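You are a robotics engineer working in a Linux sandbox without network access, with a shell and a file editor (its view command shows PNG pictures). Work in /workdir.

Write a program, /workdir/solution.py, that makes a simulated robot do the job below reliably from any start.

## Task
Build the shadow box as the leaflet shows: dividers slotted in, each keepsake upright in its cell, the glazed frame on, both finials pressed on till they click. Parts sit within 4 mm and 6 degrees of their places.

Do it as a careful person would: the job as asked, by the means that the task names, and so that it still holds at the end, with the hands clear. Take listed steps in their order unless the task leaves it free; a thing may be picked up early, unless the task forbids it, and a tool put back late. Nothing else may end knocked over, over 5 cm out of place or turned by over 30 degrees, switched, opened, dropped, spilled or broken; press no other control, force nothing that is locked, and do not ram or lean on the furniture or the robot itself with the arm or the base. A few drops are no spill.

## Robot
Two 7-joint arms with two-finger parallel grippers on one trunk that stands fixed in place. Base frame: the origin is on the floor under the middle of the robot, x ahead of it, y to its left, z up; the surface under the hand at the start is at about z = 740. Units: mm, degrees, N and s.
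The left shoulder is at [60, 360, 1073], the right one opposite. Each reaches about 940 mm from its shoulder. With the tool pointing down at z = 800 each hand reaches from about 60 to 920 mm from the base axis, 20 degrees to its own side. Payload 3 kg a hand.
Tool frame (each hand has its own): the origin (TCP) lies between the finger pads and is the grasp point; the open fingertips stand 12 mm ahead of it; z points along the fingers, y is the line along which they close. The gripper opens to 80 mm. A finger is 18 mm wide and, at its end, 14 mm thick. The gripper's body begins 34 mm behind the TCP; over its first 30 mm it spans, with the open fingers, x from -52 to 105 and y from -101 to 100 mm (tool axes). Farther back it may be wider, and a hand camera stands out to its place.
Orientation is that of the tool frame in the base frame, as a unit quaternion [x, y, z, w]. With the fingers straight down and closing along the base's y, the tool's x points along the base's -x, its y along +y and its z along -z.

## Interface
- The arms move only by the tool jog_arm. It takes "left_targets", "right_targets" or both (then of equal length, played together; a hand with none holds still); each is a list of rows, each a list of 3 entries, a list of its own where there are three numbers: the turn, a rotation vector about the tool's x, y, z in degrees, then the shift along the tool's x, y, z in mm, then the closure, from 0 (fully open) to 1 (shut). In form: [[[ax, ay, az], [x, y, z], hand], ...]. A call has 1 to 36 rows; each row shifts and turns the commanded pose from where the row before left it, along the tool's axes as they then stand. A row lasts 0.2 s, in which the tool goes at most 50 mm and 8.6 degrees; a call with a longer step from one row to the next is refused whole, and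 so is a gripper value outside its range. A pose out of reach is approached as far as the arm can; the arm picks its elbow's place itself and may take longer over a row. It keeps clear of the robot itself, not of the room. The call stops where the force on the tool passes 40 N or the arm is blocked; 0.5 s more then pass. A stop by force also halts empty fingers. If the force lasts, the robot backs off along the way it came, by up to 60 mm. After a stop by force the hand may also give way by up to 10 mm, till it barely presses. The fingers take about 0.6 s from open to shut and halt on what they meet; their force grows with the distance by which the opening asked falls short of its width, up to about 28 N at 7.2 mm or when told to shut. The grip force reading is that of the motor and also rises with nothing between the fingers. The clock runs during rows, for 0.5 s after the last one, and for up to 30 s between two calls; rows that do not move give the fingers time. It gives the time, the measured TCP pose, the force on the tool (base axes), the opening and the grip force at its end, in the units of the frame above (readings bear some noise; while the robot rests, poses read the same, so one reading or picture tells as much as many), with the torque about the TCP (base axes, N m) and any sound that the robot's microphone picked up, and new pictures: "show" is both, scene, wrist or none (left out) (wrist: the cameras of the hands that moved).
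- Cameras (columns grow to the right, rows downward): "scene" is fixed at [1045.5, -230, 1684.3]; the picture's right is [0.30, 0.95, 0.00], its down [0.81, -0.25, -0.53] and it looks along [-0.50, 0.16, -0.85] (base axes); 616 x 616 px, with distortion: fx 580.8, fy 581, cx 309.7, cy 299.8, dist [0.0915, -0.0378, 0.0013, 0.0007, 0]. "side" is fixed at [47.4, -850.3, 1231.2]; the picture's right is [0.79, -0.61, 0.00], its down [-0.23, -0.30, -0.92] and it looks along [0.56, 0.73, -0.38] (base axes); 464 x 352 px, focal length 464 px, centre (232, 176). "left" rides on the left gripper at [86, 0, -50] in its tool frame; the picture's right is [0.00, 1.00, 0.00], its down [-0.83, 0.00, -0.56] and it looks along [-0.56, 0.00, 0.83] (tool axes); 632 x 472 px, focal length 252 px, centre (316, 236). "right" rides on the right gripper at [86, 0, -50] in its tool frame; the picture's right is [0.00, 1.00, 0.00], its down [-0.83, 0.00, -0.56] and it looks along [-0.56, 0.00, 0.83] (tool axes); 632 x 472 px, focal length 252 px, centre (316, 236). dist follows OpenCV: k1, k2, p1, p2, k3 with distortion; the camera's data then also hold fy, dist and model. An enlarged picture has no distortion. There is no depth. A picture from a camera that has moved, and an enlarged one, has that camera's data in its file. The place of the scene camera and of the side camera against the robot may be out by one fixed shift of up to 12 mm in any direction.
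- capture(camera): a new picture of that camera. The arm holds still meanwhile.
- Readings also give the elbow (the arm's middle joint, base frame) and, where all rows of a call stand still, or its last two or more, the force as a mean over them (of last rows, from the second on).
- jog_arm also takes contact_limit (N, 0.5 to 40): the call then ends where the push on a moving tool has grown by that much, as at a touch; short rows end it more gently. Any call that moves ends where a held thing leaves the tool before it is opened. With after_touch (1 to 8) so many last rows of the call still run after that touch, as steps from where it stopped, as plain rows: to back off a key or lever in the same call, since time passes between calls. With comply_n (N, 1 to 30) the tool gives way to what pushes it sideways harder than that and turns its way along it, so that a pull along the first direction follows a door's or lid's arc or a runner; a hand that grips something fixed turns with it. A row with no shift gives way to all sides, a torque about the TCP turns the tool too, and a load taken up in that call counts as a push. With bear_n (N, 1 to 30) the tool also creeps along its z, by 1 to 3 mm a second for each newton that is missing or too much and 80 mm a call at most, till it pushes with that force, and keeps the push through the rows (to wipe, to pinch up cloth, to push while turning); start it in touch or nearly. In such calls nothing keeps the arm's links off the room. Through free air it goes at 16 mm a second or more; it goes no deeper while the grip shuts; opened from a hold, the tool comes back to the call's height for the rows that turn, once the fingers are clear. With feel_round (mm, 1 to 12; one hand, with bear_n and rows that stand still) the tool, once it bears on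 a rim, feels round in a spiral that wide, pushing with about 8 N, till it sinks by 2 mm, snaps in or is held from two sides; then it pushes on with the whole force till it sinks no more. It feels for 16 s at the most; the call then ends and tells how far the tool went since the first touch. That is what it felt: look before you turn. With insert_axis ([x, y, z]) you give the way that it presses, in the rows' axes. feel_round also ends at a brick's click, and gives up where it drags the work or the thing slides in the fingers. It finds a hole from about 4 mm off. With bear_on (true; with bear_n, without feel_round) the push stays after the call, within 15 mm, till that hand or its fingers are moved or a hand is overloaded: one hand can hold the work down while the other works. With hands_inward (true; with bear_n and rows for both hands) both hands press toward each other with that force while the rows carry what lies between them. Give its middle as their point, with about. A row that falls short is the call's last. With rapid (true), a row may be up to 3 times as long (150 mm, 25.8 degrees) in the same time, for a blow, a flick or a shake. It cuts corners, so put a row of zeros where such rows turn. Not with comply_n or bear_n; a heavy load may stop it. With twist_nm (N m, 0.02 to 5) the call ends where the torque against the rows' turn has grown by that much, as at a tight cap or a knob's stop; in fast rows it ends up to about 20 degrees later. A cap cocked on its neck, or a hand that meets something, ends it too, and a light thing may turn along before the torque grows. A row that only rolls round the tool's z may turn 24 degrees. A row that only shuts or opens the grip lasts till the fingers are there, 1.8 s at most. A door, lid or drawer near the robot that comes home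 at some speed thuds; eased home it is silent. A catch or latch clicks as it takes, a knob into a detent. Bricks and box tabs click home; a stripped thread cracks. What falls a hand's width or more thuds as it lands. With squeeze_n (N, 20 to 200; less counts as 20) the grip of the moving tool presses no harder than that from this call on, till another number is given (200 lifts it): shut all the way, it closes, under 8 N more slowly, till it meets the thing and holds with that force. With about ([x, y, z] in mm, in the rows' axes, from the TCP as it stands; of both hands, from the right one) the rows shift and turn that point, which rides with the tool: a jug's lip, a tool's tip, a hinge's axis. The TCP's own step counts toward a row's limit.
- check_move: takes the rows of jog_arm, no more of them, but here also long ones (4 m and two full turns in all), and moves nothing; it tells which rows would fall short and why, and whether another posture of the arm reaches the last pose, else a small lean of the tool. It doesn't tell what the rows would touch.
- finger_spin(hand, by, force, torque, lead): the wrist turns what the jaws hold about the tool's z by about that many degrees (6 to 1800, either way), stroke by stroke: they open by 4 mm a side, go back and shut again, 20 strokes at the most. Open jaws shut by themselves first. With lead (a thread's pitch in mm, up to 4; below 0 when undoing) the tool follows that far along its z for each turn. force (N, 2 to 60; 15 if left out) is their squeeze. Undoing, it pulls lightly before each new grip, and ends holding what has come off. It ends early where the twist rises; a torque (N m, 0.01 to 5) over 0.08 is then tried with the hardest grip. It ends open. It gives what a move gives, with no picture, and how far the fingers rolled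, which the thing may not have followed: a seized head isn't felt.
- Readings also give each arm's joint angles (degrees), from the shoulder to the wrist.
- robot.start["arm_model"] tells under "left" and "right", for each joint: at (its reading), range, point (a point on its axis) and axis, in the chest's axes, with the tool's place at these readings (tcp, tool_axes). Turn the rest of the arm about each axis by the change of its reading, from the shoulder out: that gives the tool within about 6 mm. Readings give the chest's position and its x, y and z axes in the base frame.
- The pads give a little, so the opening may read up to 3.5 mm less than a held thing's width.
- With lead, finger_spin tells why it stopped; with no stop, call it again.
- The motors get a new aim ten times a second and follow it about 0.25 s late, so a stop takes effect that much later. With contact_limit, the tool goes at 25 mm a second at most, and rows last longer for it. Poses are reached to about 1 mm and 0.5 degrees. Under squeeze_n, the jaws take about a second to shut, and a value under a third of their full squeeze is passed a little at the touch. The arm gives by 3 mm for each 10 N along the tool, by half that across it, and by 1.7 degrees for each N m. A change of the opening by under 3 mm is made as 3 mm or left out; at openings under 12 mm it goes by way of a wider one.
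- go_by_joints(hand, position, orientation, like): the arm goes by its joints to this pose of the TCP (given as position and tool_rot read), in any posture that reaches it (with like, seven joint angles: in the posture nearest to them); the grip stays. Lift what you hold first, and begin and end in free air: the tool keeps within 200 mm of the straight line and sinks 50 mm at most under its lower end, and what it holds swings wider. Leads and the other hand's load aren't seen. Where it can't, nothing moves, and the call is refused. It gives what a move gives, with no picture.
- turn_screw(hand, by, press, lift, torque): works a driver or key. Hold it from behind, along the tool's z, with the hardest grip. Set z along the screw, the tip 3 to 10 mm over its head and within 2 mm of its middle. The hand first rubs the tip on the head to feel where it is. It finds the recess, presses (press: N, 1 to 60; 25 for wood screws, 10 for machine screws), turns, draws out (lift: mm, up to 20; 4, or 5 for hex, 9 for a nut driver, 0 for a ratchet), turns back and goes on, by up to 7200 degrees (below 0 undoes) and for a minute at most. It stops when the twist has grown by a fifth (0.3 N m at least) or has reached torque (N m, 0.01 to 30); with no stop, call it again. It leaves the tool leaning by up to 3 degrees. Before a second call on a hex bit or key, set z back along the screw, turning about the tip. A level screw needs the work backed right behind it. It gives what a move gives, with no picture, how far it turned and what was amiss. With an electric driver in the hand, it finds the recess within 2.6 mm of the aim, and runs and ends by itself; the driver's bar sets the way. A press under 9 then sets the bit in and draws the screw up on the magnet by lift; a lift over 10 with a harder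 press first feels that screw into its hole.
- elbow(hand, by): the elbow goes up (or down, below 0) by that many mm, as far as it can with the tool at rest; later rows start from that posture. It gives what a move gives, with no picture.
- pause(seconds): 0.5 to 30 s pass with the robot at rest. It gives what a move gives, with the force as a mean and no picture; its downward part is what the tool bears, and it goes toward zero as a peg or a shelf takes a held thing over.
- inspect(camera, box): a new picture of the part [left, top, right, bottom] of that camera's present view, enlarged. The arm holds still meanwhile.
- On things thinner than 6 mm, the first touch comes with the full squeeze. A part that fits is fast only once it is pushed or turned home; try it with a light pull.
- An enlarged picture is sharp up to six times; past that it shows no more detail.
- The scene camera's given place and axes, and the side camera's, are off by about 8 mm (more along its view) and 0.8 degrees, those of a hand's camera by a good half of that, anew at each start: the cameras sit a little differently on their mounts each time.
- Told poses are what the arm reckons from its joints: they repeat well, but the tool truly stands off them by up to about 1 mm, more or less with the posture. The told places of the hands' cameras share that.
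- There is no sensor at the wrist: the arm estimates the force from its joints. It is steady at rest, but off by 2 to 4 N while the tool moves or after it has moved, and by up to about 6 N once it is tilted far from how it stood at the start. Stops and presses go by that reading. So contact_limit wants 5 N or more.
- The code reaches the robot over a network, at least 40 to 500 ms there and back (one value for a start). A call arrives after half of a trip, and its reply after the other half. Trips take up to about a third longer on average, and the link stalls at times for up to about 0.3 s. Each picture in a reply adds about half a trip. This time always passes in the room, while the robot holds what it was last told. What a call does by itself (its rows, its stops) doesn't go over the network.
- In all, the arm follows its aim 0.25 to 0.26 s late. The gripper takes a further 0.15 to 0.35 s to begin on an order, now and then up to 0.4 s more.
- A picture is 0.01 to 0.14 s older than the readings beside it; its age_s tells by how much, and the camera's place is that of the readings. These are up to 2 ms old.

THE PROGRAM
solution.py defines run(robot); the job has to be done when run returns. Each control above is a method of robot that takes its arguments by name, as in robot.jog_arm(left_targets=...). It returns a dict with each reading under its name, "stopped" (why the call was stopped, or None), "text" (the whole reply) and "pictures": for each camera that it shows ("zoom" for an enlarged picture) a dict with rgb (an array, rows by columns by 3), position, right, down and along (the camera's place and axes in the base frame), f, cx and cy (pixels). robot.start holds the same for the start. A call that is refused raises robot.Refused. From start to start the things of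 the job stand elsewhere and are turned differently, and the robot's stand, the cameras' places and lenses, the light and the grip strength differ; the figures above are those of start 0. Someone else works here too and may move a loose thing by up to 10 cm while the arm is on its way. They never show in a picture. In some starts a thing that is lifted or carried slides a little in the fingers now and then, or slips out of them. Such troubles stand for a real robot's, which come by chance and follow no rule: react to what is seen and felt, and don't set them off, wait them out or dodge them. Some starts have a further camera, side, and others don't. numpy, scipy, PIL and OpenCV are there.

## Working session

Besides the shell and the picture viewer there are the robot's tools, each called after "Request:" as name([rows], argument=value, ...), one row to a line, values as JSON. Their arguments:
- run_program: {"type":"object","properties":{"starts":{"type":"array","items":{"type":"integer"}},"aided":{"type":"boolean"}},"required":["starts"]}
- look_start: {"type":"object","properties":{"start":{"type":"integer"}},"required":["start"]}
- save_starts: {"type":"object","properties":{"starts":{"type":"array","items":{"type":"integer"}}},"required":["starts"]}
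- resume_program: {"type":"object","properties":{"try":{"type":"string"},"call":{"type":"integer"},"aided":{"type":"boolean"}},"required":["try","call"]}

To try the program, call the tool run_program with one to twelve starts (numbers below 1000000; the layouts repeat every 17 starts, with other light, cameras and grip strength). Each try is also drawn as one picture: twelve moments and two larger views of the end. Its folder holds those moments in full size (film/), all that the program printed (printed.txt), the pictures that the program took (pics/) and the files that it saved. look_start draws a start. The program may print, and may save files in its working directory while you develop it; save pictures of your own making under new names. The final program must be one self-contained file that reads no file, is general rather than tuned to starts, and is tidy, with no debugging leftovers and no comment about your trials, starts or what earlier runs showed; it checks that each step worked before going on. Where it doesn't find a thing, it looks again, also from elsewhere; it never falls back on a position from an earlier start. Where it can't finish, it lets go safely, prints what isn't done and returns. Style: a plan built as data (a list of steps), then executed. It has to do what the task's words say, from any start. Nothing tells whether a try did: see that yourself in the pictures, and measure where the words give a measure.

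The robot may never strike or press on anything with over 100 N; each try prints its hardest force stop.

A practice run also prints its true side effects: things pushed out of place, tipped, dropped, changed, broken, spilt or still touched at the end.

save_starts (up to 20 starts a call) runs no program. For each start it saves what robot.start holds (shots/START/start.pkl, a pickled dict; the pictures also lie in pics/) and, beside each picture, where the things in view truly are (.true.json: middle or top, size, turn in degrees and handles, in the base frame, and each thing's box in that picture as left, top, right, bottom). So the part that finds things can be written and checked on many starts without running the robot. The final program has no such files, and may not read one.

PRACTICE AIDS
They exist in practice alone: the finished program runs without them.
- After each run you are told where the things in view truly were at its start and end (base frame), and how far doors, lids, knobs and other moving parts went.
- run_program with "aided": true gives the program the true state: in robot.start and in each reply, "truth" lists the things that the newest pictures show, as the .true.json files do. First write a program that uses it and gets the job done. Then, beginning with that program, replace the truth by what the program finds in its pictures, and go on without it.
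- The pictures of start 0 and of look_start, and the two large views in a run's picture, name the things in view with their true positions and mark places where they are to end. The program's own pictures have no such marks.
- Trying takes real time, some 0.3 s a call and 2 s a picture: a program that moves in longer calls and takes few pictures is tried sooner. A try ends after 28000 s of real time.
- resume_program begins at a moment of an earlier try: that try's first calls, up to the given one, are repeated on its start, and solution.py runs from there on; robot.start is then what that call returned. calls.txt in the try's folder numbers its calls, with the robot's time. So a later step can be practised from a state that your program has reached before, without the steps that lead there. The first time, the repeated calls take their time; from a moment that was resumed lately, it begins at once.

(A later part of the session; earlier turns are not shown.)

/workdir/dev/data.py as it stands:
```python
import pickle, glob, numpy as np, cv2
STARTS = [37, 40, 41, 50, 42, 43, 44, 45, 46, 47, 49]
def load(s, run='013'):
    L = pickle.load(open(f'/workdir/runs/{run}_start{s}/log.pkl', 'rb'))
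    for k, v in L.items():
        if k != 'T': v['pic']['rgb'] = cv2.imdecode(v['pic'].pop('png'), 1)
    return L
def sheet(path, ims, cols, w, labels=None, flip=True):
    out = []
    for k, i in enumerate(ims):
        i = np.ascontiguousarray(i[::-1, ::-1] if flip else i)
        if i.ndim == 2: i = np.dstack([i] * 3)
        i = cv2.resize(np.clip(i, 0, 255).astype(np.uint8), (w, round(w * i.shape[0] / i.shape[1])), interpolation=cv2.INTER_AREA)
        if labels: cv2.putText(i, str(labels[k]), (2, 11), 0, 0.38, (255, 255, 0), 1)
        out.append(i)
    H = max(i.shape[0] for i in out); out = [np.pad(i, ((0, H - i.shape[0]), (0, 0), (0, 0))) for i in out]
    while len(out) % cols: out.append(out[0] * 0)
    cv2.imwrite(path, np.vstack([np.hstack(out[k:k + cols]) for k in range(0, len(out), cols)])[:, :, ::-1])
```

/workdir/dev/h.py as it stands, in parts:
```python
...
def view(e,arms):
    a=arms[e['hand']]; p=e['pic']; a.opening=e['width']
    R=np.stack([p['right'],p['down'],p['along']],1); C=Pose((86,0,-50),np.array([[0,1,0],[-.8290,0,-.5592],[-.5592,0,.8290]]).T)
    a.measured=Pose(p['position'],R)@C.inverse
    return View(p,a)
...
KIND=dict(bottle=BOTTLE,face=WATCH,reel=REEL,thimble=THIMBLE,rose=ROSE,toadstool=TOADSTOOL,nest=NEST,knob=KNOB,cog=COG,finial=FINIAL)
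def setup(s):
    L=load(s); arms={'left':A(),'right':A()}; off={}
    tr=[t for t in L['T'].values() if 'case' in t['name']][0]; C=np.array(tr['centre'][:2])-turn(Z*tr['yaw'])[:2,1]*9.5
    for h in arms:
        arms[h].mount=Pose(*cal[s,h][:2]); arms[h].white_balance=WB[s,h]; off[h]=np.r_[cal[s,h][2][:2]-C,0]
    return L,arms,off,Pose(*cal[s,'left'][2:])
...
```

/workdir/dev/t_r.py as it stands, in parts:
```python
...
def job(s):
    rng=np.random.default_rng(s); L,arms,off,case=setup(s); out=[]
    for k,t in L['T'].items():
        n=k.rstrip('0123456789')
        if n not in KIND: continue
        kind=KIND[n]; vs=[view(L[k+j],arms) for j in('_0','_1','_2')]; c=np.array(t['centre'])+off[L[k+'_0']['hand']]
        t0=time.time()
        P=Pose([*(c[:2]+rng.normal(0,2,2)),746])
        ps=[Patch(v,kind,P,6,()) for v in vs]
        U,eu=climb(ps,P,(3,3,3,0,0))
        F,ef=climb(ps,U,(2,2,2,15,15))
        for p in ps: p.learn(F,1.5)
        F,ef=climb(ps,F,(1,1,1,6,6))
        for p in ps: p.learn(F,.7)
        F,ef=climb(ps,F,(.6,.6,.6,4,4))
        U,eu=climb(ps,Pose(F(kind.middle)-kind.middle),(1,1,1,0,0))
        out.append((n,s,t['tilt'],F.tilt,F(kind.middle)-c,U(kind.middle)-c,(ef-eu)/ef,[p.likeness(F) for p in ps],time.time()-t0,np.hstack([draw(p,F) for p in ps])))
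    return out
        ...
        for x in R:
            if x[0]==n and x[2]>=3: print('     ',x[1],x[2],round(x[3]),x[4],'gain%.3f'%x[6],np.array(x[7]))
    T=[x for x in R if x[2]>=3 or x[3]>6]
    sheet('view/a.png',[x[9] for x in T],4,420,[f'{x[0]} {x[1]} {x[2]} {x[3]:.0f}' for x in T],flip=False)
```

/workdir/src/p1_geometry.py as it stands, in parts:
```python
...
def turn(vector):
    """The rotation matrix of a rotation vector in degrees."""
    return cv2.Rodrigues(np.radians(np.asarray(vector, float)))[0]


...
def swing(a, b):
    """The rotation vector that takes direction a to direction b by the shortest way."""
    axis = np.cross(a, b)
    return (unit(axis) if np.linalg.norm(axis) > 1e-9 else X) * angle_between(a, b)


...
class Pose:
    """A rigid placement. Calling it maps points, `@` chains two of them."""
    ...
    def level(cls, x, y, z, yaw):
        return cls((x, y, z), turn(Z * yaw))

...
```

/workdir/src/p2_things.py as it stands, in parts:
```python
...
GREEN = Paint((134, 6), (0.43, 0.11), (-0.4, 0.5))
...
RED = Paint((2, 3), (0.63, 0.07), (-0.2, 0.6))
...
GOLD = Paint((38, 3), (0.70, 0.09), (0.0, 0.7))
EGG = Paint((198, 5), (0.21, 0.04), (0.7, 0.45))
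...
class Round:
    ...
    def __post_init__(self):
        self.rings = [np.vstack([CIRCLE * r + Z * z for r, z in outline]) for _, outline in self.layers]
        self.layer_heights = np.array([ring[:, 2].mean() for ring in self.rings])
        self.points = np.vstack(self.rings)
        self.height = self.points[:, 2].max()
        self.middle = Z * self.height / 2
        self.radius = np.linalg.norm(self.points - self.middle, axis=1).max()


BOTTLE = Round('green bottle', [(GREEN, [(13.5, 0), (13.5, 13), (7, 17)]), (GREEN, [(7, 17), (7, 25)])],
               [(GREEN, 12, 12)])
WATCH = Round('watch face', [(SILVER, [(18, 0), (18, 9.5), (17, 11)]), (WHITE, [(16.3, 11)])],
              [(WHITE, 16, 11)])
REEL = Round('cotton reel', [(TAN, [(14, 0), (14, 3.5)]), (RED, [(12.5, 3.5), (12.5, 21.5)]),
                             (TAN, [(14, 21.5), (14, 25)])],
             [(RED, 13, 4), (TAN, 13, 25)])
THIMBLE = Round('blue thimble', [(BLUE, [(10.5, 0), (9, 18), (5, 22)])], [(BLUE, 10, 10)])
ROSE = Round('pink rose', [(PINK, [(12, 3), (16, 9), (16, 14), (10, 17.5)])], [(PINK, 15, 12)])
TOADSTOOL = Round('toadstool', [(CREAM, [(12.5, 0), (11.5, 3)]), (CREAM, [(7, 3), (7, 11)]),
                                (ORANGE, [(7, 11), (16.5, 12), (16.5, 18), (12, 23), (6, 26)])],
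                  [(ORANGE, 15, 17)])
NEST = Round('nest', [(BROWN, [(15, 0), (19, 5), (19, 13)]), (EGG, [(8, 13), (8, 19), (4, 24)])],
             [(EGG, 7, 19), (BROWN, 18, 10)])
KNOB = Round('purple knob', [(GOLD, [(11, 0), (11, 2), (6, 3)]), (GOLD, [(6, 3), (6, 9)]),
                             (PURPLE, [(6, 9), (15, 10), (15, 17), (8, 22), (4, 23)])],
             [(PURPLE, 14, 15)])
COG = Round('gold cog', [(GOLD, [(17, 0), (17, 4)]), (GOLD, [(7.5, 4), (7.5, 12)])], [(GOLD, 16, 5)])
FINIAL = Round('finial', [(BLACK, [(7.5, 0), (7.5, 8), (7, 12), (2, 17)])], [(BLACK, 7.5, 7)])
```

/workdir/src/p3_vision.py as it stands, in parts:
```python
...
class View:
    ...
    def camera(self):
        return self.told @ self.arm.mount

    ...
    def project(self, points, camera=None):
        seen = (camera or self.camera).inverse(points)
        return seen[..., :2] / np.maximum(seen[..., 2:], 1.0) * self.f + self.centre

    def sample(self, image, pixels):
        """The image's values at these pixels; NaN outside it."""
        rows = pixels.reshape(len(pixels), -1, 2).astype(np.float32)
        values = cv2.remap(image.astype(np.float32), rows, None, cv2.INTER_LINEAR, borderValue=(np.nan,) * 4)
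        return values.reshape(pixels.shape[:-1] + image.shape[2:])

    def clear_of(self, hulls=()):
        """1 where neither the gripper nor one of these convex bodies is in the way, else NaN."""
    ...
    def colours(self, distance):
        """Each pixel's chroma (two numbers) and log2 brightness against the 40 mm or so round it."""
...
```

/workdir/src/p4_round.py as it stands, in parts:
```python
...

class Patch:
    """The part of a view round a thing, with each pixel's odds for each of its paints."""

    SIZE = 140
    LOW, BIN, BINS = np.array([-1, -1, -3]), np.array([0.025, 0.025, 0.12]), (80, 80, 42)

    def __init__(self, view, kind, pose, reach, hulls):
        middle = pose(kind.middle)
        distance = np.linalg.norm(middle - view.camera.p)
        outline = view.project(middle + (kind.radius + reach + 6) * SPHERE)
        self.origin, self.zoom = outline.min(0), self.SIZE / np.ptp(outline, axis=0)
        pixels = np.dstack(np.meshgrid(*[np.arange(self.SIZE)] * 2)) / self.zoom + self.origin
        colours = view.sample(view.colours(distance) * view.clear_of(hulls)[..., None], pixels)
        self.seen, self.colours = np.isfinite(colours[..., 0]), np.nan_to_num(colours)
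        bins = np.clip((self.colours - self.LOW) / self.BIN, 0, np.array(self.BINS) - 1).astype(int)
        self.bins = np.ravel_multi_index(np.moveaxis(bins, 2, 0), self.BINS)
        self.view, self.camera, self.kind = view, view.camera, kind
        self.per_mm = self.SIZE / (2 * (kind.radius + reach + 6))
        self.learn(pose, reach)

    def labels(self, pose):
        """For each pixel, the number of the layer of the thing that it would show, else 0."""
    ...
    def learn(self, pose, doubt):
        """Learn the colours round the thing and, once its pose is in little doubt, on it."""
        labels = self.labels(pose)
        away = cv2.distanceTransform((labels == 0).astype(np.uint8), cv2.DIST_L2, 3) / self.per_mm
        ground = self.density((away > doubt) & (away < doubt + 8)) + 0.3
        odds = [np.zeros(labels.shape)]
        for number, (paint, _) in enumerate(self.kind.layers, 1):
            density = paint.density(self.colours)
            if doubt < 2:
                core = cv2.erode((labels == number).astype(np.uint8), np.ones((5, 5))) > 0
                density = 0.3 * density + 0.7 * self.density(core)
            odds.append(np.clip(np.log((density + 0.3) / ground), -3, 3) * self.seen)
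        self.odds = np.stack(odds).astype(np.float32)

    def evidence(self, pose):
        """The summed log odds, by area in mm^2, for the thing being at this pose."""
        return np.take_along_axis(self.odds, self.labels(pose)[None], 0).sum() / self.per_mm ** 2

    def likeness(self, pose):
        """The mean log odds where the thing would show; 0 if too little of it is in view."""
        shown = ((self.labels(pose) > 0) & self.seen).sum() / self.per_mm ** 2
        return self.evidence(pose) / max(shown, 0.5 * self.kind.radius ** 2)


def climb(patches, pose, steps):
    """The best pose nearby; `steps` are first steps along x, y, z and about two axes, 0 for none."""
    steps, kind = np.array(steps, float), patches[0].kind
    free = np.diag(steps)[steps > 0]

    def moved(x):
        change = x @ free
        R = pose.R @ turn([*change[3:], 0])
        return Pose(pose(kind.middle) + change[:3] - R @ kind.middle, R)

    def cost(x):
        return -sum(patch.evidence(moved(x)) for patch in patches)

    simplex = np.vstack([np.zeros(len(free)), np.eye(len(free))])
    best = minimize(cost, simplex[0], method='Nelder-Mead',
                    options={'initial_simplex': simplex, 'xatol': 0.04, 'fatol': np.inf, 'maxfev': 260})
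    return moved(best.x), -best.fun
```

View /workdir/view/a.png

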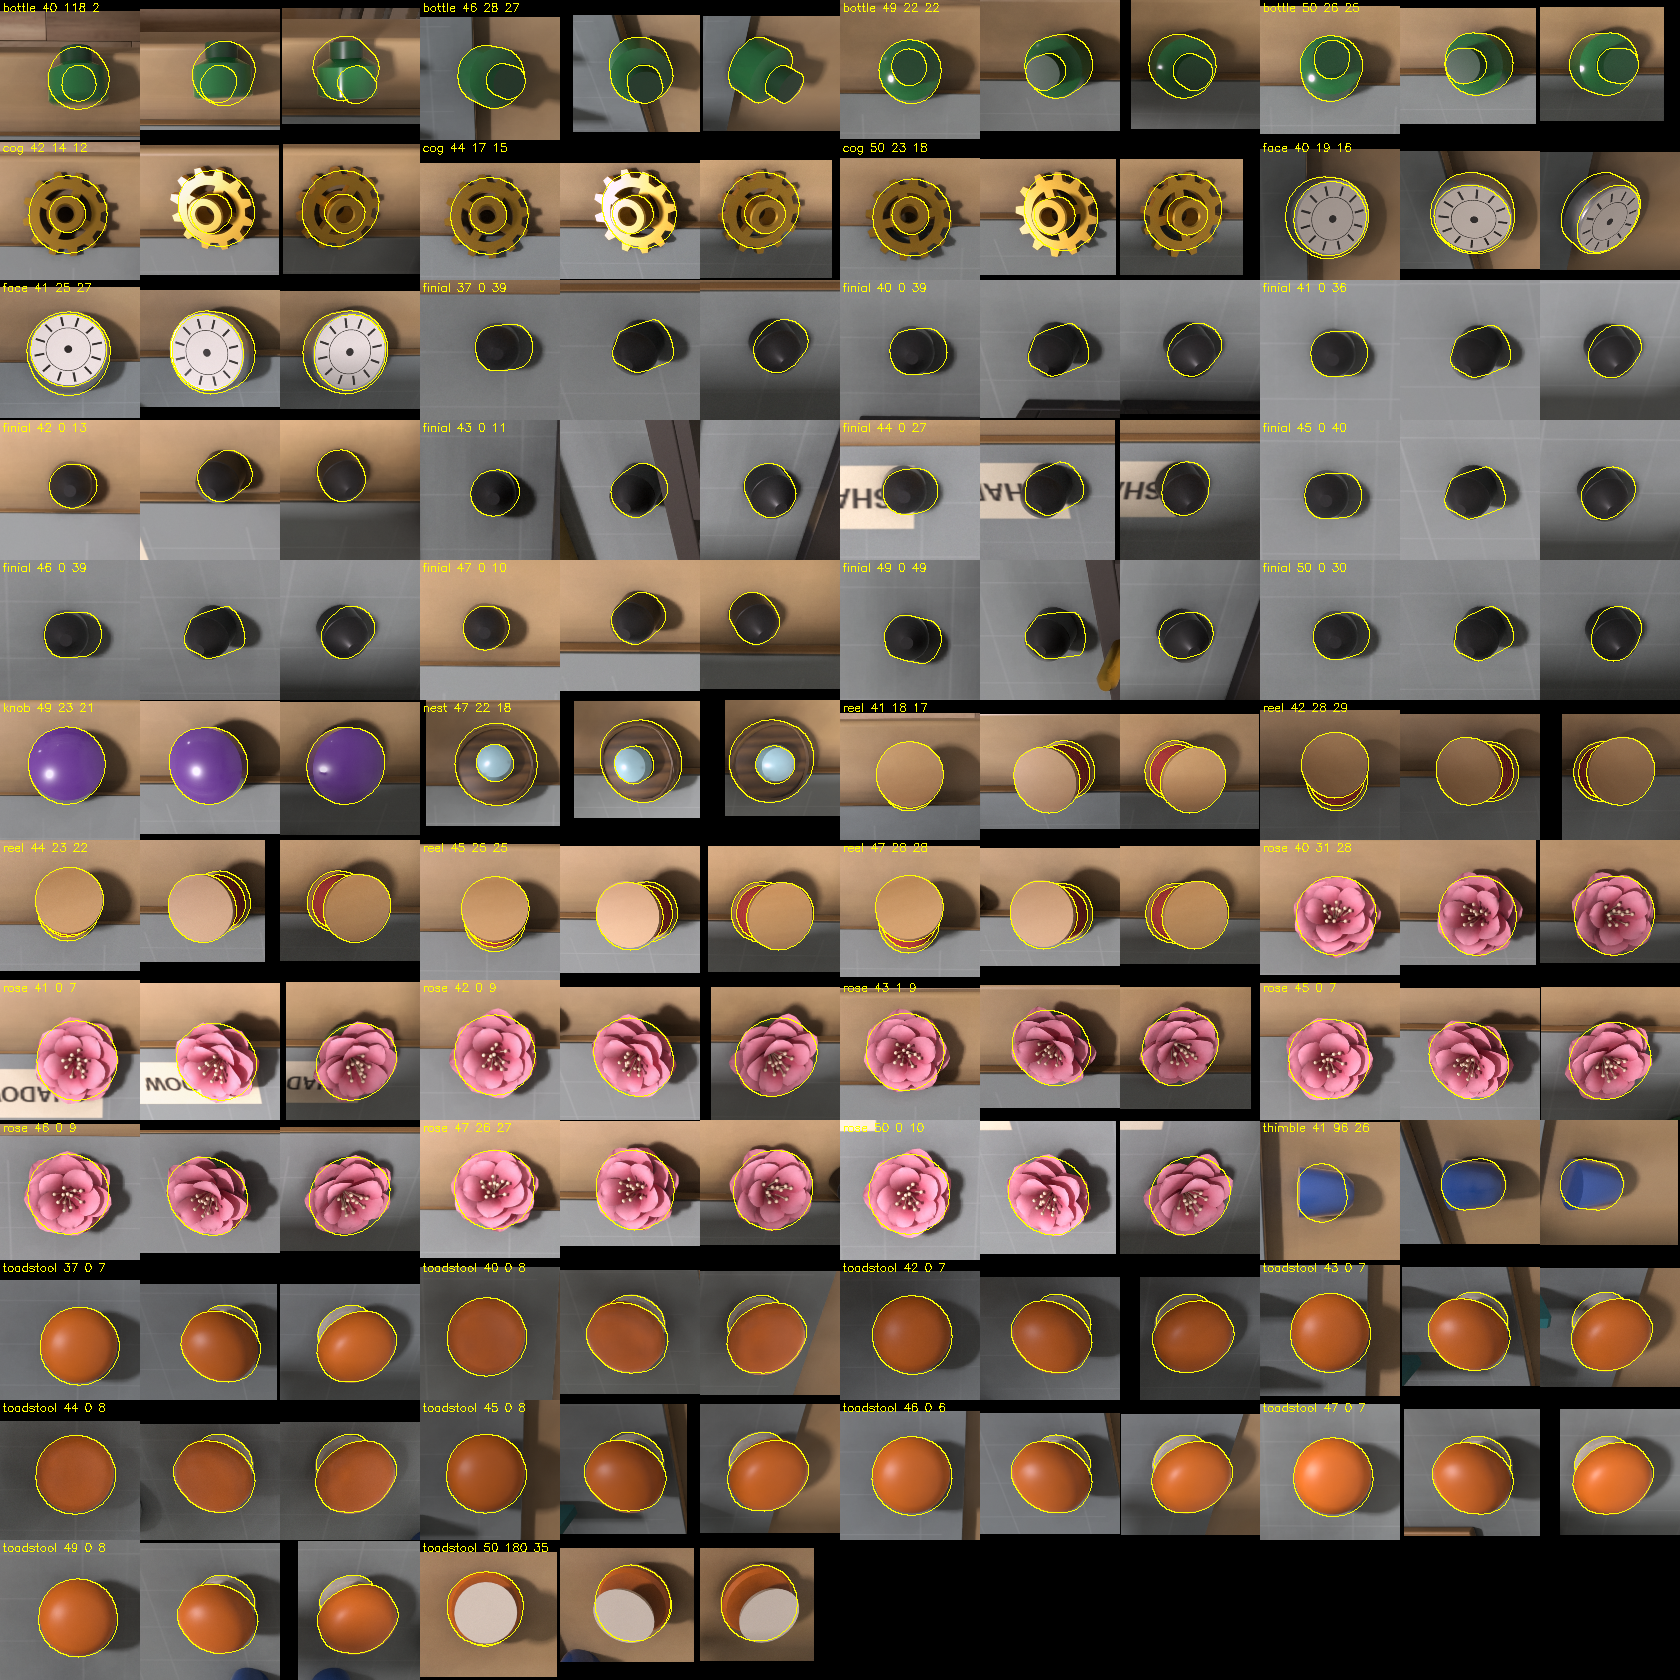

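```bash
cd /workdir; python - <<'E'
s=open('src/p4_round.py').read()
s=s.replace("""        self.view, self.camera, self.kind = view, view.camera, kind
""","""        steps = [np.linalg.norm(np.diff(colours * (3, 3, 1), axis=axis), axis=2) for axis in (0, 1)]
        steps = [np.nan_to_num(step) for step in steps]
        self.edges = [EW * np.clip(step - gaussian_filter(step, 3), 0, EC) for step in steps]
        self.view, self.camera, self.kind = view, view.camera, kind
""")
s=s.replace("""        return np.take_along_axis(self.odds, self.labels(pose)[None], 0).sum() / self.per_mm ** 2
""","""        labels = self.labels(pose)
        outline = sum(edge[np.diff(labels, axis=axis) != 0].sum() for axis, edge in enumerate(self.edges))
        return (np.take_along_axis(self.odds, labels[None], 0).sum() + outline) / self.per_mm ** 2
""")
s=s.replace("""        shown = ((self.labels(pose) > 0) & self.seen).sum() / self.per_mm ** 2
        return self.evidence(pose) / max(shown, 0.5 * self.kind.radius ** 2)""","""        labels = self.labels(pose)
        shown = max(((labels > 0) & self.seen).sum(), 0.5 * (self.kind.radius * self.per_mm) ** 2)
        return np.take_along_axis(self.odds, labels[None], 0).sum() / shown""")
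s=s.replace("class Patch:","EW, EC = 60, 0.1\n\n\nclass Patch:")
open('src/p4_round.py','w').write(s)
E
cat > dev/t_shape.py <<'E'
exec(open('dev/h.py').read())
from multiprocessing import Pool
def job(n):
    kind=KIND[n]; ex=[]
    for s in STARTS[:9]:
        L,arms,off,case=setup(s)
        for k,t in L['T'].items():
            if k.rstrip('0123456789')!=n or t['tilt']>.5: continue
            vs=[view(L[k+j],arms) for j in('_0','_1','_2')]; c=np.array(t['centre'])+off[L[k+'_0']['hand']]
            P=Pose([*c[:2],t['foot_top_z'][0]]); ps=[Patch(v,kind,P,4,()) for v in vs]
            for d in (1.5,.7):
                P,_=climb(ps,P,(1,1,0,0,0))
                for p in ps: p.learn(P,d)
            ex.append([ps,P])
    def tot():
        kind.__post_init__(); return sum(p.evidence(P) for ps,P in ex for p in ps)
    kind.layers=[(p,[list(v) for v in o]) for p,o in kind.layers]; best=b0=tot()
    for step in (1,1,.5,.5,.5):
        for p,o in kind.layers:
            for v in o:
                for i in (0,1):
                    if v[1]==0 and i==1: continue
                    for d in (step,-step):
                        v[i]+=d; e=tot()
                        if e>best+.001*b0*step: best=e; break
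                        v[i]-=d
        tot()
        for e in ex: e[1]=climb(e[0],e[1],(.5,.5,0,0,0))[0]
        best=tot()
    return n,round(best/b0,3),[o for p,o in kind.layers]
if __name__=='__main__':
    for r in Pool(2).map(job,KIND): print(*r)
E
time OMP_NUM_THREADS=1 python dev/t_shape.py;  OMP_NUM_THREADS=1 python dev/t_r.py | grep -v '^  '
```

```text
bottle 1.02 [[[13.0, 0], [13.5, 13.5], [7.0, 17.0]], [[7.5, 17.5], [7.0, 25.0]]]
face 1.011 [[[17.5, 0], [18.0, 9.0], [17.0, 11.0]], [[16.3, 11.0]]]
reel 1.024 [[[14.0, 0], [14.0, 3.0]], [[12.5, 3.0], [13.0, 21.5]], [[14.0, 22.0], [14.0, 25.0]]]
thimble 1.046 [[[10.5, 0], [9.0, 16.0], [5.0, 22.0]]]
rose 1.029 [[[13.0, 1.0], [17.0, 10.0], [16.0, 14.0], [10.0, 17.5]]]
toadstool 1.071 [[[13.0, 0], [11.5, 3.0]], [[7.0, 3.0], [7.0, 11.0]], [[7.0, 11.0], [15.5, 12.0], [16.5, 16.0], [13.0, 22.5], [6.0, 26.0]]]
nest 1.057 [[[15.0, 0], [19.0, 5.0], [18.5, 12.5]], [[8.0, 15.0], [8.0, 20.0], [4.0, 24.0]]]
knob 1.017 [[[11.0, 0], [11.0, 2.0], [6.0, 3.0]], [[6.0, 3.0], [6.0, 9.0]], [[6.0, 9.0], [15.0, 10.0], [15.0, 17.5], [8.0, 22.0], [4.0, 23.0]]]
cog 1.01 [[[17.5, 0], [17.0, 4.0]], [[8.0, 4.0], [7.5, 13.0]]]
finial 1.026 [[[7.5, 0], [7.5, 8.0], [6.0, 13.0], [2.0, 17.0]]]
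bottle 7 tilt [1. 2. 2. 2. 1. 1. 1.] xy 0.9 z 0.8 0.2 gain0.025 like 2.8 0.4s
face 9 tilt [4. 4. 3. 1. 3. 1. 3. 2. 2.] xy 1.1 z 0.0 0.3 gain0.030 like 2.1 0.3s
reel 6 tilt [1. 1. 1. 1. 1. 0.] xy 0.9 z 0.4 0.1 gain0.009 like 2.6 0.4s
thimble 10 tilt [2. 2. 2. 3. 2. 2. 2. 2. 3. 3.] xy 1.0 z -0.9 0.4 gain0.029 like 2.5 0.3s
rose 9 tilt [ 9.  3. 10.  9.  0.  7. 11.  3.  8.] xy 1.2 z 0.1 0.4 gain0.026 like 2.5 0.3s
toadstool 10 tilt [ 7. 10.  6.  7.  7.  9.  8.  7.  6.  7.] xy 1.3 z -0.3 0.3 gain0.051 like 2.6 0.4s
nest 10 tilt [1. 3. 1. 4. 5. 4. 5. 2. 3. 4.] xy 1.1 z -1.3 0.3 gain0.027 like 1.6 0.4s
knob 10 tilt [1. 2. 2. 0. 1. 0. 2. 0. 2. 1.] xy 1.0 z 0.9 0.2 gain0.009 like 2.7 0.4s
cog 8 tilt [4. 4. 4. 0. 2. 1. 5. 2.] xy 0.9 z -0.0 0.5 gain0.014 like 2.2 0.4s
finial 11 tilt [ 4.  8.  7.  6. 10. 29. 33.  6.  8.  9.  9.] xy 1.2 z 0.3 0.4 gain0.112 like 2.4 0.3s
real	0m32.503s
user	0m55.498s
sys	0m0.716s
```

```bash
cd /workdir; python - <<'E'
s=open('src/p2_things.py').read()
for a,b in [("[(13.5, 0), (13.5, 13), (7, 17)]), (GREEN, [(7, 17), (7, 25)]","[(13.3, 0), (13.5, 13.5), (7, 17)]), (GREEN, [(7.3, 17), (7, 25)]"),
("[(18, 0), (18, 9.5), (17, 11)]","[(17.8, 0), (18, 9), (17, 11)]"),
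("(14, 3.5)]), (RED, [(12.5, 3.5), (12.5, 21.5)])","(14, 3)]), (RED, [(12.7, 3), (12.7, 22)])"),("[(14, 21.5), (14, 25)]","[(14, 22), (14, 25)]"),
("(9, 18), (5, 22)","(9, 16), (5, 22)"),("[(12, 3), (16, 9), (16, 14), (10, 17.5)]","[(13, 1), (17, 10), (16, 14), (10, 17.5)]"),
("[(12.5, 0), (11.5, 3)]","[(13, 0), (11.5, 3)]"),("(7, 11), (16.5, 12), (16.5, 18), (12, 23), (6, 26)","(7, 11), (15.5, 12), (16.5, 16), (13, 22.5), (6, 26)"),
("(19, 5), (19, 13)]), (EGG, [(8, 13), (8, 19), (4, 24)]","(19, 5), (18.5, 12.5)]), (EGG, [(8, 14), (8, 20), (4, 24)]"),
("(15, 17), (8, 22)","(15, 17.5), (8, 22)"),("[(17, 0), (17, 4)]","[(17.5, 0), (17.5, 4)]"),("(7, 12), (2, 17)","(6, 13), (2, 17)")]:
    assert a in s,a; s=s.replace(a,b)
open('src/p2_things.py','w').write(s)
open('src/p4_round.py','a').write('''

def fit_round(kind, pose, views, reach, hulls=()):
    """The pose of a round thing near this one, whichever way up it lies, and how alike it looks."""
    patches = [Patch(view, kind, pose, reach, hulls) for view in views]
    pose = climb(patches, pose, (reach / 2, reach / 2, 2, 0, 0))[0]
    middle = pose(kind.middle)
    axes = [Z, -Z, *(turn(axis * tilt) @ Z for axis in CIRCLE[::3] for tilt in (60, 110))]
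    for doubt in (3, 1.5):
        starts = [pose, *(kind.lying(middle, axis) for axis in axes)]
        starts.sort(key=lambda start: -sum(patch.evidence(start) for patch in patches))
        pose = max((climb(patches, start, (1.5, 1.5, 1.5, 15, 15)) for start in starts[:4]),
                   key=lambda result: result[1])[0]
        middle = pose(kind.middle)
        for patch in patches:
            patch.learn(pose, doubt / 2)
    pose = climb(patches, pose, (0.6, 0.6, 0.6, 4, 4))[0]
    return pose, patches
''')
s=open('src/p2_things.py').read()
s=s.replace("""axis=1).max()

""","""axis=1).max()

    def lying(self, middle, axis):
        \"\"\"The pose that puts its middle there and its upright axis along `axis`.\"\"\"
        R = turn(swing(Z, axis))
        return Pose(middle - R @ self.middle, R)

""",1)
open('src/p2_things.py','w').write(s)
s=open('dev/t_r.py').read()
a=s.index("        ps=[Patch"); b=s.index("        U,eu=climb(ps,Pose(F")
s=s[:a]+"        F,ps=fit_round(kind,P,vs,6); ef=sum(p.evidence(F) for p in ps)\n"+s[b:]
s=s.replace("if x[0]==n and x[2]>=3: print('     ',x[1],x[2],round(x[3]),x[4],'gain%.3f'%x[6],np.array(x[7]))","if x[0]==n and x[2]>=3: print('  ',x[1],x[2],round(x[3]),x[4],end='\\n' if x is [y for y in R if y[0]==n and y[2]>=3][-1] else '')")
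s=s.replace("x[2]>=3 or x[3]>6","x[2]>=40 or abs(x[3]-x[2])>8")
open('dev/t_r.py','w').write(s)
E
time OMP_NUM_THREADS=1 python dev/t_r.py
```

```text
bottle 7 tilt [0. 0. 1. 0. 1. 0. 0.] xy 1.0 z 0.7 0.2 gain0.004 like 2.8 0.8s
   40 118 113 [-0.1  0.6 -1.1]   46 28 28 [ 0.4 -0.5  0.7]   49 22 22 [ 0.3 -0.3  0.1]   50 26 155 [ 5.2 -0.  -9. ]
face 9 tilt [2. 2. 2. 3. 1. 2. 3. 2. 3.] xy 1.4 z 0.2 0.3 gain0.036 like 2.1 0.8s
   40 19 16 [ 0.8  0.1 -0.6]   41 25 26 [ 0.3  0.2 -1.1]
reel 6 tilt [  0.   0.   0. 180. 180.   0.] xy 0.9 z 0.5 0.2 gain0.058 like 2.6 0.9s
   41 18 18 [0.4 0.1 0.1]   42 28 28 [ 1.  -0.1 -0.9]   44 23 158 [ 0.3 -0.6  0.2]   45 25 24 [0.8 0.5 0.4]   47 28 152 [ 0.3 -0.6 -0.4]
thimble 10 tilt [1. 0. 0. 1. 1. 2. 1. 1. 1. 2.] xy 0.9 z -0.2 0.4 gain0.010 like 2.5 0.7s
   41 96 95 [ 0.4  0.6 -0.5]
rose 9 tilt [3. 8. 5. 6. 1. 3. 4. 1. 5.] xy 1.2 z -0.1 0.5 gain0.007 like 2.6 0.6s
   40 31 153 [-1.   0.8  4.3]   47 26 159 [-1.9 -0.3  3.9]
toadstool 10 tilt [2. 3. 0. 2. 1. 2. 3. 0. 0. 1.] xy 1.2 z 0.2 0.3 gain0.010 like 2.8 1.0s
   50 180 179 [ 0.4 -0.4 -0.7]
nest 10 tilt [1. 1. 2. 1. 0. 1. 1. 2. 0. 2.] xy 1.0 z -0.2 0.3 gain0.011 like 1.7 0.9s
   47 22 21 [ 0.2 -0.3 -0.4]
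knob 10 tilt [0. 4. 0. 0. 0. 0. 1. 0. 3. 0.] xy 1.0 z 0.6 0.2 gain0.017 like 2.7 0.9s
   49 23 22 [ 0.2 -0.6 -0.3]
cog 8 tilt [6. 5. 3. 1. 1. 5. 5. 5.] xy 1.1 z -0.1 0.5 gain0.016 like 2.3 0.8s
   42 14 11 [ 2.3  2.3 -0.7]   44 17 7 [ 2.3  1.1 -1.4]   50 23 22 [ 0.4  0.1 -0. ]
finial 11 tilt [ 5.  2. 37.  3.  3. 29.  1.  4.  7. 46.  3.] xy 1.2 z 0.6 0.4 gain0.069 like 2.3 0.6s
real	0m51.703s
user	1m32.882s
sys	0m1.040s
```

View /workdir/view/a.png

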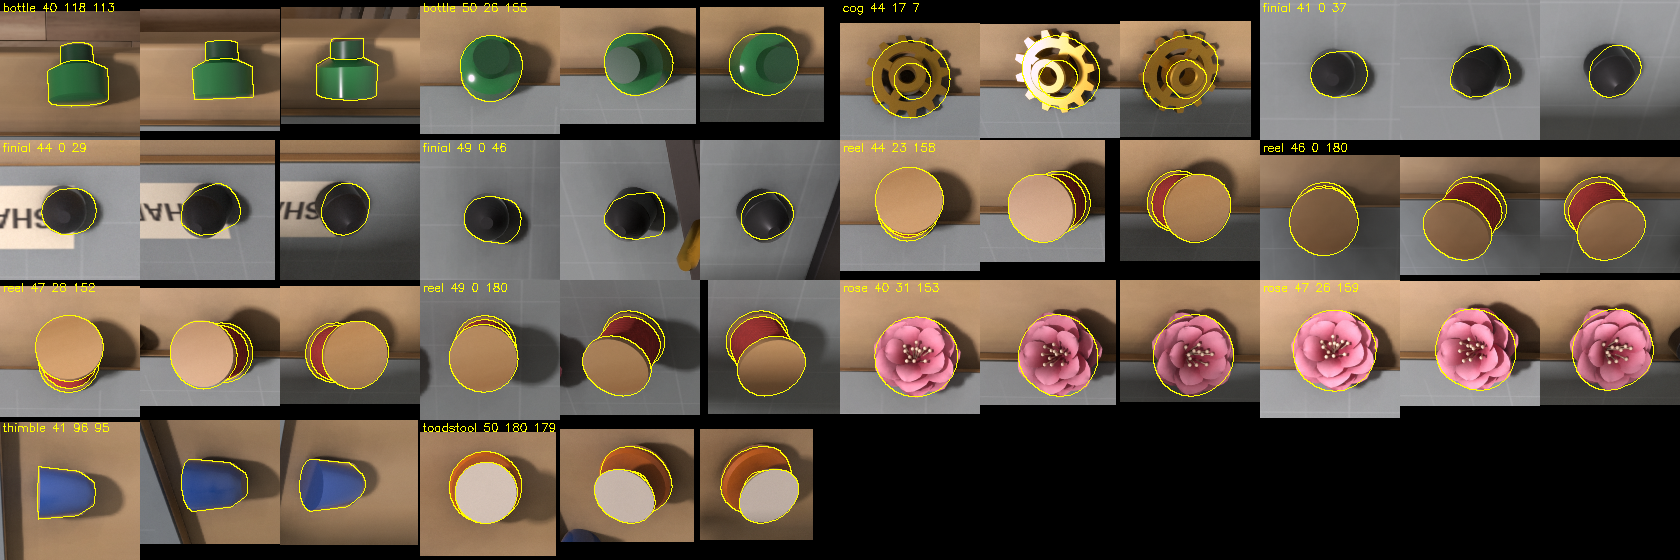

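```bash
cd /workdir; python - <<'E'
s=open('src/p4_round.py').read()
a=s.index("def fit_round"); 
s=s[:a]+'''def fit_round(patches, pose, reach):
    """The pose of a round thing near this one, whichever way up it lies; upright in case of doubt."""
    kind = patches[0].kind

    def merit(guess):
        evidence = sum(patch.evidence(guess) for patch in patches)
        return evidence - 0.08 * abs(evidence) * (guess.tilt > 60)

    pose = climb(patches, pose, (reach / 2, reach / 2, 2, 0, 0))
    overturned = [-Z, *(turn(axis * tilt) @ Z for axis in CIRCLE[::3] for tilt in (70, 115))]
    for doubt in (1.5, 0.75):
        middle = pose(kind.middle)
        guesses = sorted((kind.lying(middle, axis) for axis in overturned), key=merit)[-3:]
        guesses += [pose, kind.lying(middle, Z)]
        pose = max((climb(patches, guess, (1.5, 1.5, 1.5, 15, 15)) for guess in guesses), key=merit)
        for patch in patches:
            patch.learn(pose, doubt)
    return climb(patches, pose, (0.6, 0.6, 0.6, 4, 4))
'''
s=s.replace("return moved(best.x), -best.fun","return moved(best.x)").replace("EW, EC = 60, 0.1\n\n\n","").replace("EW *","60 *").replace("0, EC)","0, 0.1)")
open('src/p4_round.py','w').write(s)
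s=open('src/p2_things.py').read()
s=s.replace("(GOLD, [(7.5, 4), (7.5, 12)])], [(GOLD, 16, 5)])","(GOLD, [(7.5, 4), (7.5, 12)]), (GOLD, [(4, 12)])],\n            [(GOLD, 16, 5)])")
open('src/p2_things.py','w').write(s)
s=open('dev/t_r.py').read()
s=s.replace("F,ps=fit_round(kind,P,vs,6);","ps=[Patch(v,kind,P,6,()) for v in vs]; F=fit_round(ps,P,6);").replace("U,eu=climb(ps,Pose(F(kind.middle)-kind.middle),(1,1,1,0,0))","U=climb(ps,Pose(F(kind.middle)-kind.middle),(1,1,1,0,0)); eu=sum(p.evidence(U) for p in ps)")
open('dev/t_r.py','w').write(s)
E
OMP_NUM_THREADS=1 python dev/t_r.py
cat > dev/t_s.py <<'E'
exec(open('dev/h.py').read())
ims=[]
for s in STARTS[:6]:
    L,arms,off,case=setup(s)
    sv=[view(L[k],arms) for k in L if k.startswith('sv')]
    g=Map((150,-700),(1000,700),2)
    lay=np.array([g.lay(v,v.rgb*v.clear_of()[...,None],748) for v in sv])
    ims.append(np.nan_to_num(np.nanmedian(lay,0)))
sheet('view/a.png',ims,2,800)
E
python dev/t_s.py 2>/dev/null
```

```text
bottle 7 tilt [0. 0. 1. 0. 1. 0. 0.] xy 1.0 z 0.7 0.2 gain0.004 like 2.8 0.9s
   40 118 113 [-0.1  0.6 -1.1]   46 28 29 [ 0.4 -0.5  0.7]   49 22 23 [ 0.3 -0.3  0.2]   50 26 26 [ 0.4 -0.   1.1]
face 9 tilt [2. 4. 2. 3. 1. 2. 2. 2. 2.] xy 1.1 z 0.2 0.3 gain0.033 like 2.1 1.0s
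   40 19 16 [ 0.8  0.1 -0.6]   41 25 26 [ 0.4  0.1 -1.1]
reel 6 tilt [0. 0. 0. 0. 0. 0.] xy 1.0 z 0.5 0.1 gain0.003 like 2.6 1.3s
   41 18 18 [0.4 0.1 0.1]   42 28 28 [ 1.  -0.1 -0.9]   44 23 22 [ 0.3 -0.6  0.2]   45 25 25 [0.7 0.5 0.2]   47 28 28 [ 0.4 -0.5 -0.3]
thimble 10 tilt [1. 0. 0. 1. 1. 2. 1. 1. 1. 2.] xy 0.9 z -0.2 0.4 gain0.010 like 2.5 0.8s
   41 96 94 [ 0.3  0.6 -0.5]
rose 9 tilt [3. 6. 5. 6. 2. 3. 4. 1. 6.] xy 1.3 z -0.2 0.5 gain0.007 like 2.6 0.8s
   40 31 31 [0.6 0.9 1.1]   47 26 28 [-0.8 -0.4  0.3]
toadstool 10 tilt [2. 3. 0. 2. 1. 2. 2. 0. 0. 1.] xy 1.2 z 0.1 0.3 gain0.011 like 2.8 1.1s
   50 180 179 [ 0.4 -0.4 -0.7]
nest 10 tilt [1. 1. 2. 1. 0. 0. 1. 2. 0. 2.] xy 1.0 z -0.3 0.4 gain0.011 like 1.7 1.0s
   47 22 21 [ 0.2 -0.3 -0.4]
knob 10 tilt [0. 4. 0. 0. 0. 0. 1. 0. 3. 0.] xy 1.0 z 0.6 0.2 gain0.017 like 2.7 1.1s
   49 23 22 [ 0.2 -0.6 -0.3]
cog 8 tilt [5. 5. 2. 2. 2. 5. 5. 5.] xy 0.9 z -0.2 0.5 gain0.018 like 2.2 1.1s
   42 14 8 [ 3.1  1.8 -1.4]   44 17 10 [ 1.8  1.6 -1.4]   50 23 9 [ 2.5  1.6 -0.9]
finial 11 tilt [ 5.  2.  4.  3.  3. 29.  1.  4.  5.  2.  3.] xy 1.2 z 0.7 0.4 gain0.069 like 2.3 0.7s
```

View /workdir/view/a.png

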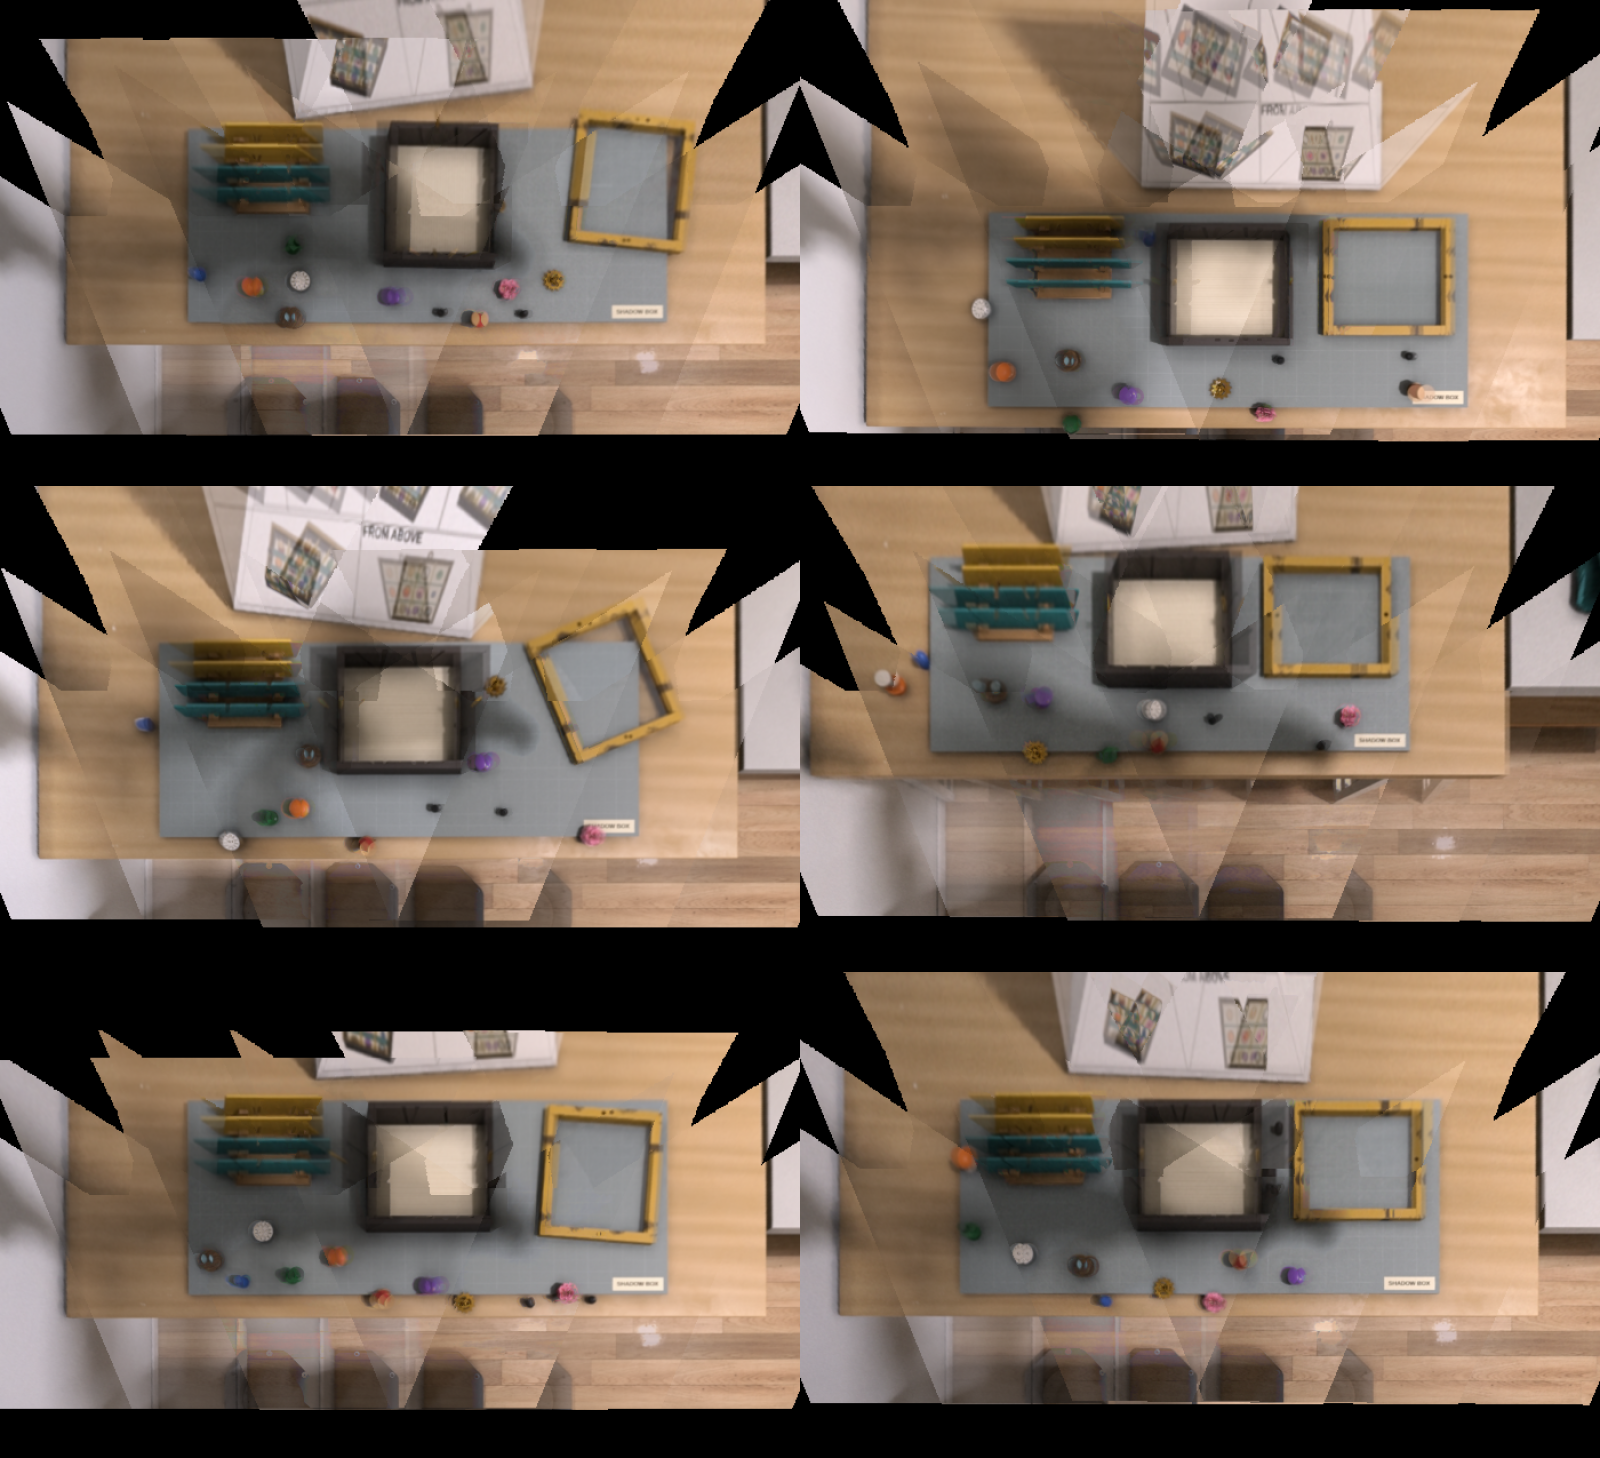

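```bash
cd /workdir; ls src; cat > dev/t_v.py <<'E'
exec(open('dev/h.py').read())
ims=[];lab=[]
L,arms,off,case=setup(44)
ds=[t for k,t in L['T'].items() if 'divider' in k]; c=np.mean([t['centre'] for t in ds],0)
for k in [k for k in L if k.startswith('divider')][:2]:
    v=view(L[k],arms); g=Map(c[:2]-120,c[:2]+120,.5)
    im=np.nan_to_num(g.lay(v,v.rgb,753)); im[::40,::4]=255; im[::4,::40]=255; ims.append(im); lab.append(k)
v=view(L['cal4_right'],arms); g=Map((-120,-120),(120,120),.5)
im=np.nan_to_num(v.sample(v.rgb,v.project(case(np.dstack([g.xy,0*g.xy[...,0]+3]))))); im[::40,::4]=255; im[::4,::40]=255; ims.append(im); lab.append('ring')
k=[k for k in L if k.startswith('frame')][0]; ims.append(L[k]['pic']['rgb']); lab.append(k)
k=[k for k in L if k.startswith('divider')][0]; ims.append(L[k]['pic']['rgb']); lab.append(k)
ims.append(L['cal4_right']['pic']['rgb']); lab.append('cal4')
sheet('view/a.png',ims,3,520,lab)
for name,z,pts in (('teal',770,None),('yellow',770,None),('frame',760,None)):
    out=[]
    for s in STARTS:
        L,arms,off,case=setup(s); sv=[view(L[k],arms) for k in L if k.startswith('sv')]
        for t in L['T'].values():
            if name in t['name']:
                P=Pose.level(*t['centre'][:2],z,t['yaw']); u=np.linspace(-80,80,40)
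                q=np.c_[u,0*u+(91 if name=='frame' else 0),0*u+(4 if name!='frame' else 0)]
                for v in sv:
                    if abs(v.camera.p[1]-P.p[1])<260: out.append(v.sample(v.colours(350)*v.clear_of()[...,None],v.project(P(q))))
    x=np.vstack(out); x=x[np.isfinite(x[:,0])]
    print(name,np.percentile(np.c_[np.degrees(np.arctan2(x[:,1],x[:,0]))%360,np.hypot(x[:,0],x[:,1])*100,x[:,2]],[5,16,50,84,95],axis=0).T)
E
python dev/t_v.py
```

```text
p0_head.py
p1_geometry.py
p2_things.py
p3_vision.py
p4_round.py
teal [[104.3 177.9 181.3 183.3 184.7]
 [ 19.1  41.1  46.2  50.1  52.1]
 [ -0.7  -0.6  -0.2   0.1   0.3]]
yellow [[37.9 38.4 39.2 40.  40.4]
 [68.3 70.7 72.5 74.9 76.3]
 [-0.5 -0.3 -0.   0.3  0.5]]
frame [[32.2 36.3 37.7 38.2 38.4]
 [47.6 57.1 61.6 63.5 64.5]
 [-0.6  0.1  0.2  0.4  0.5]]
```

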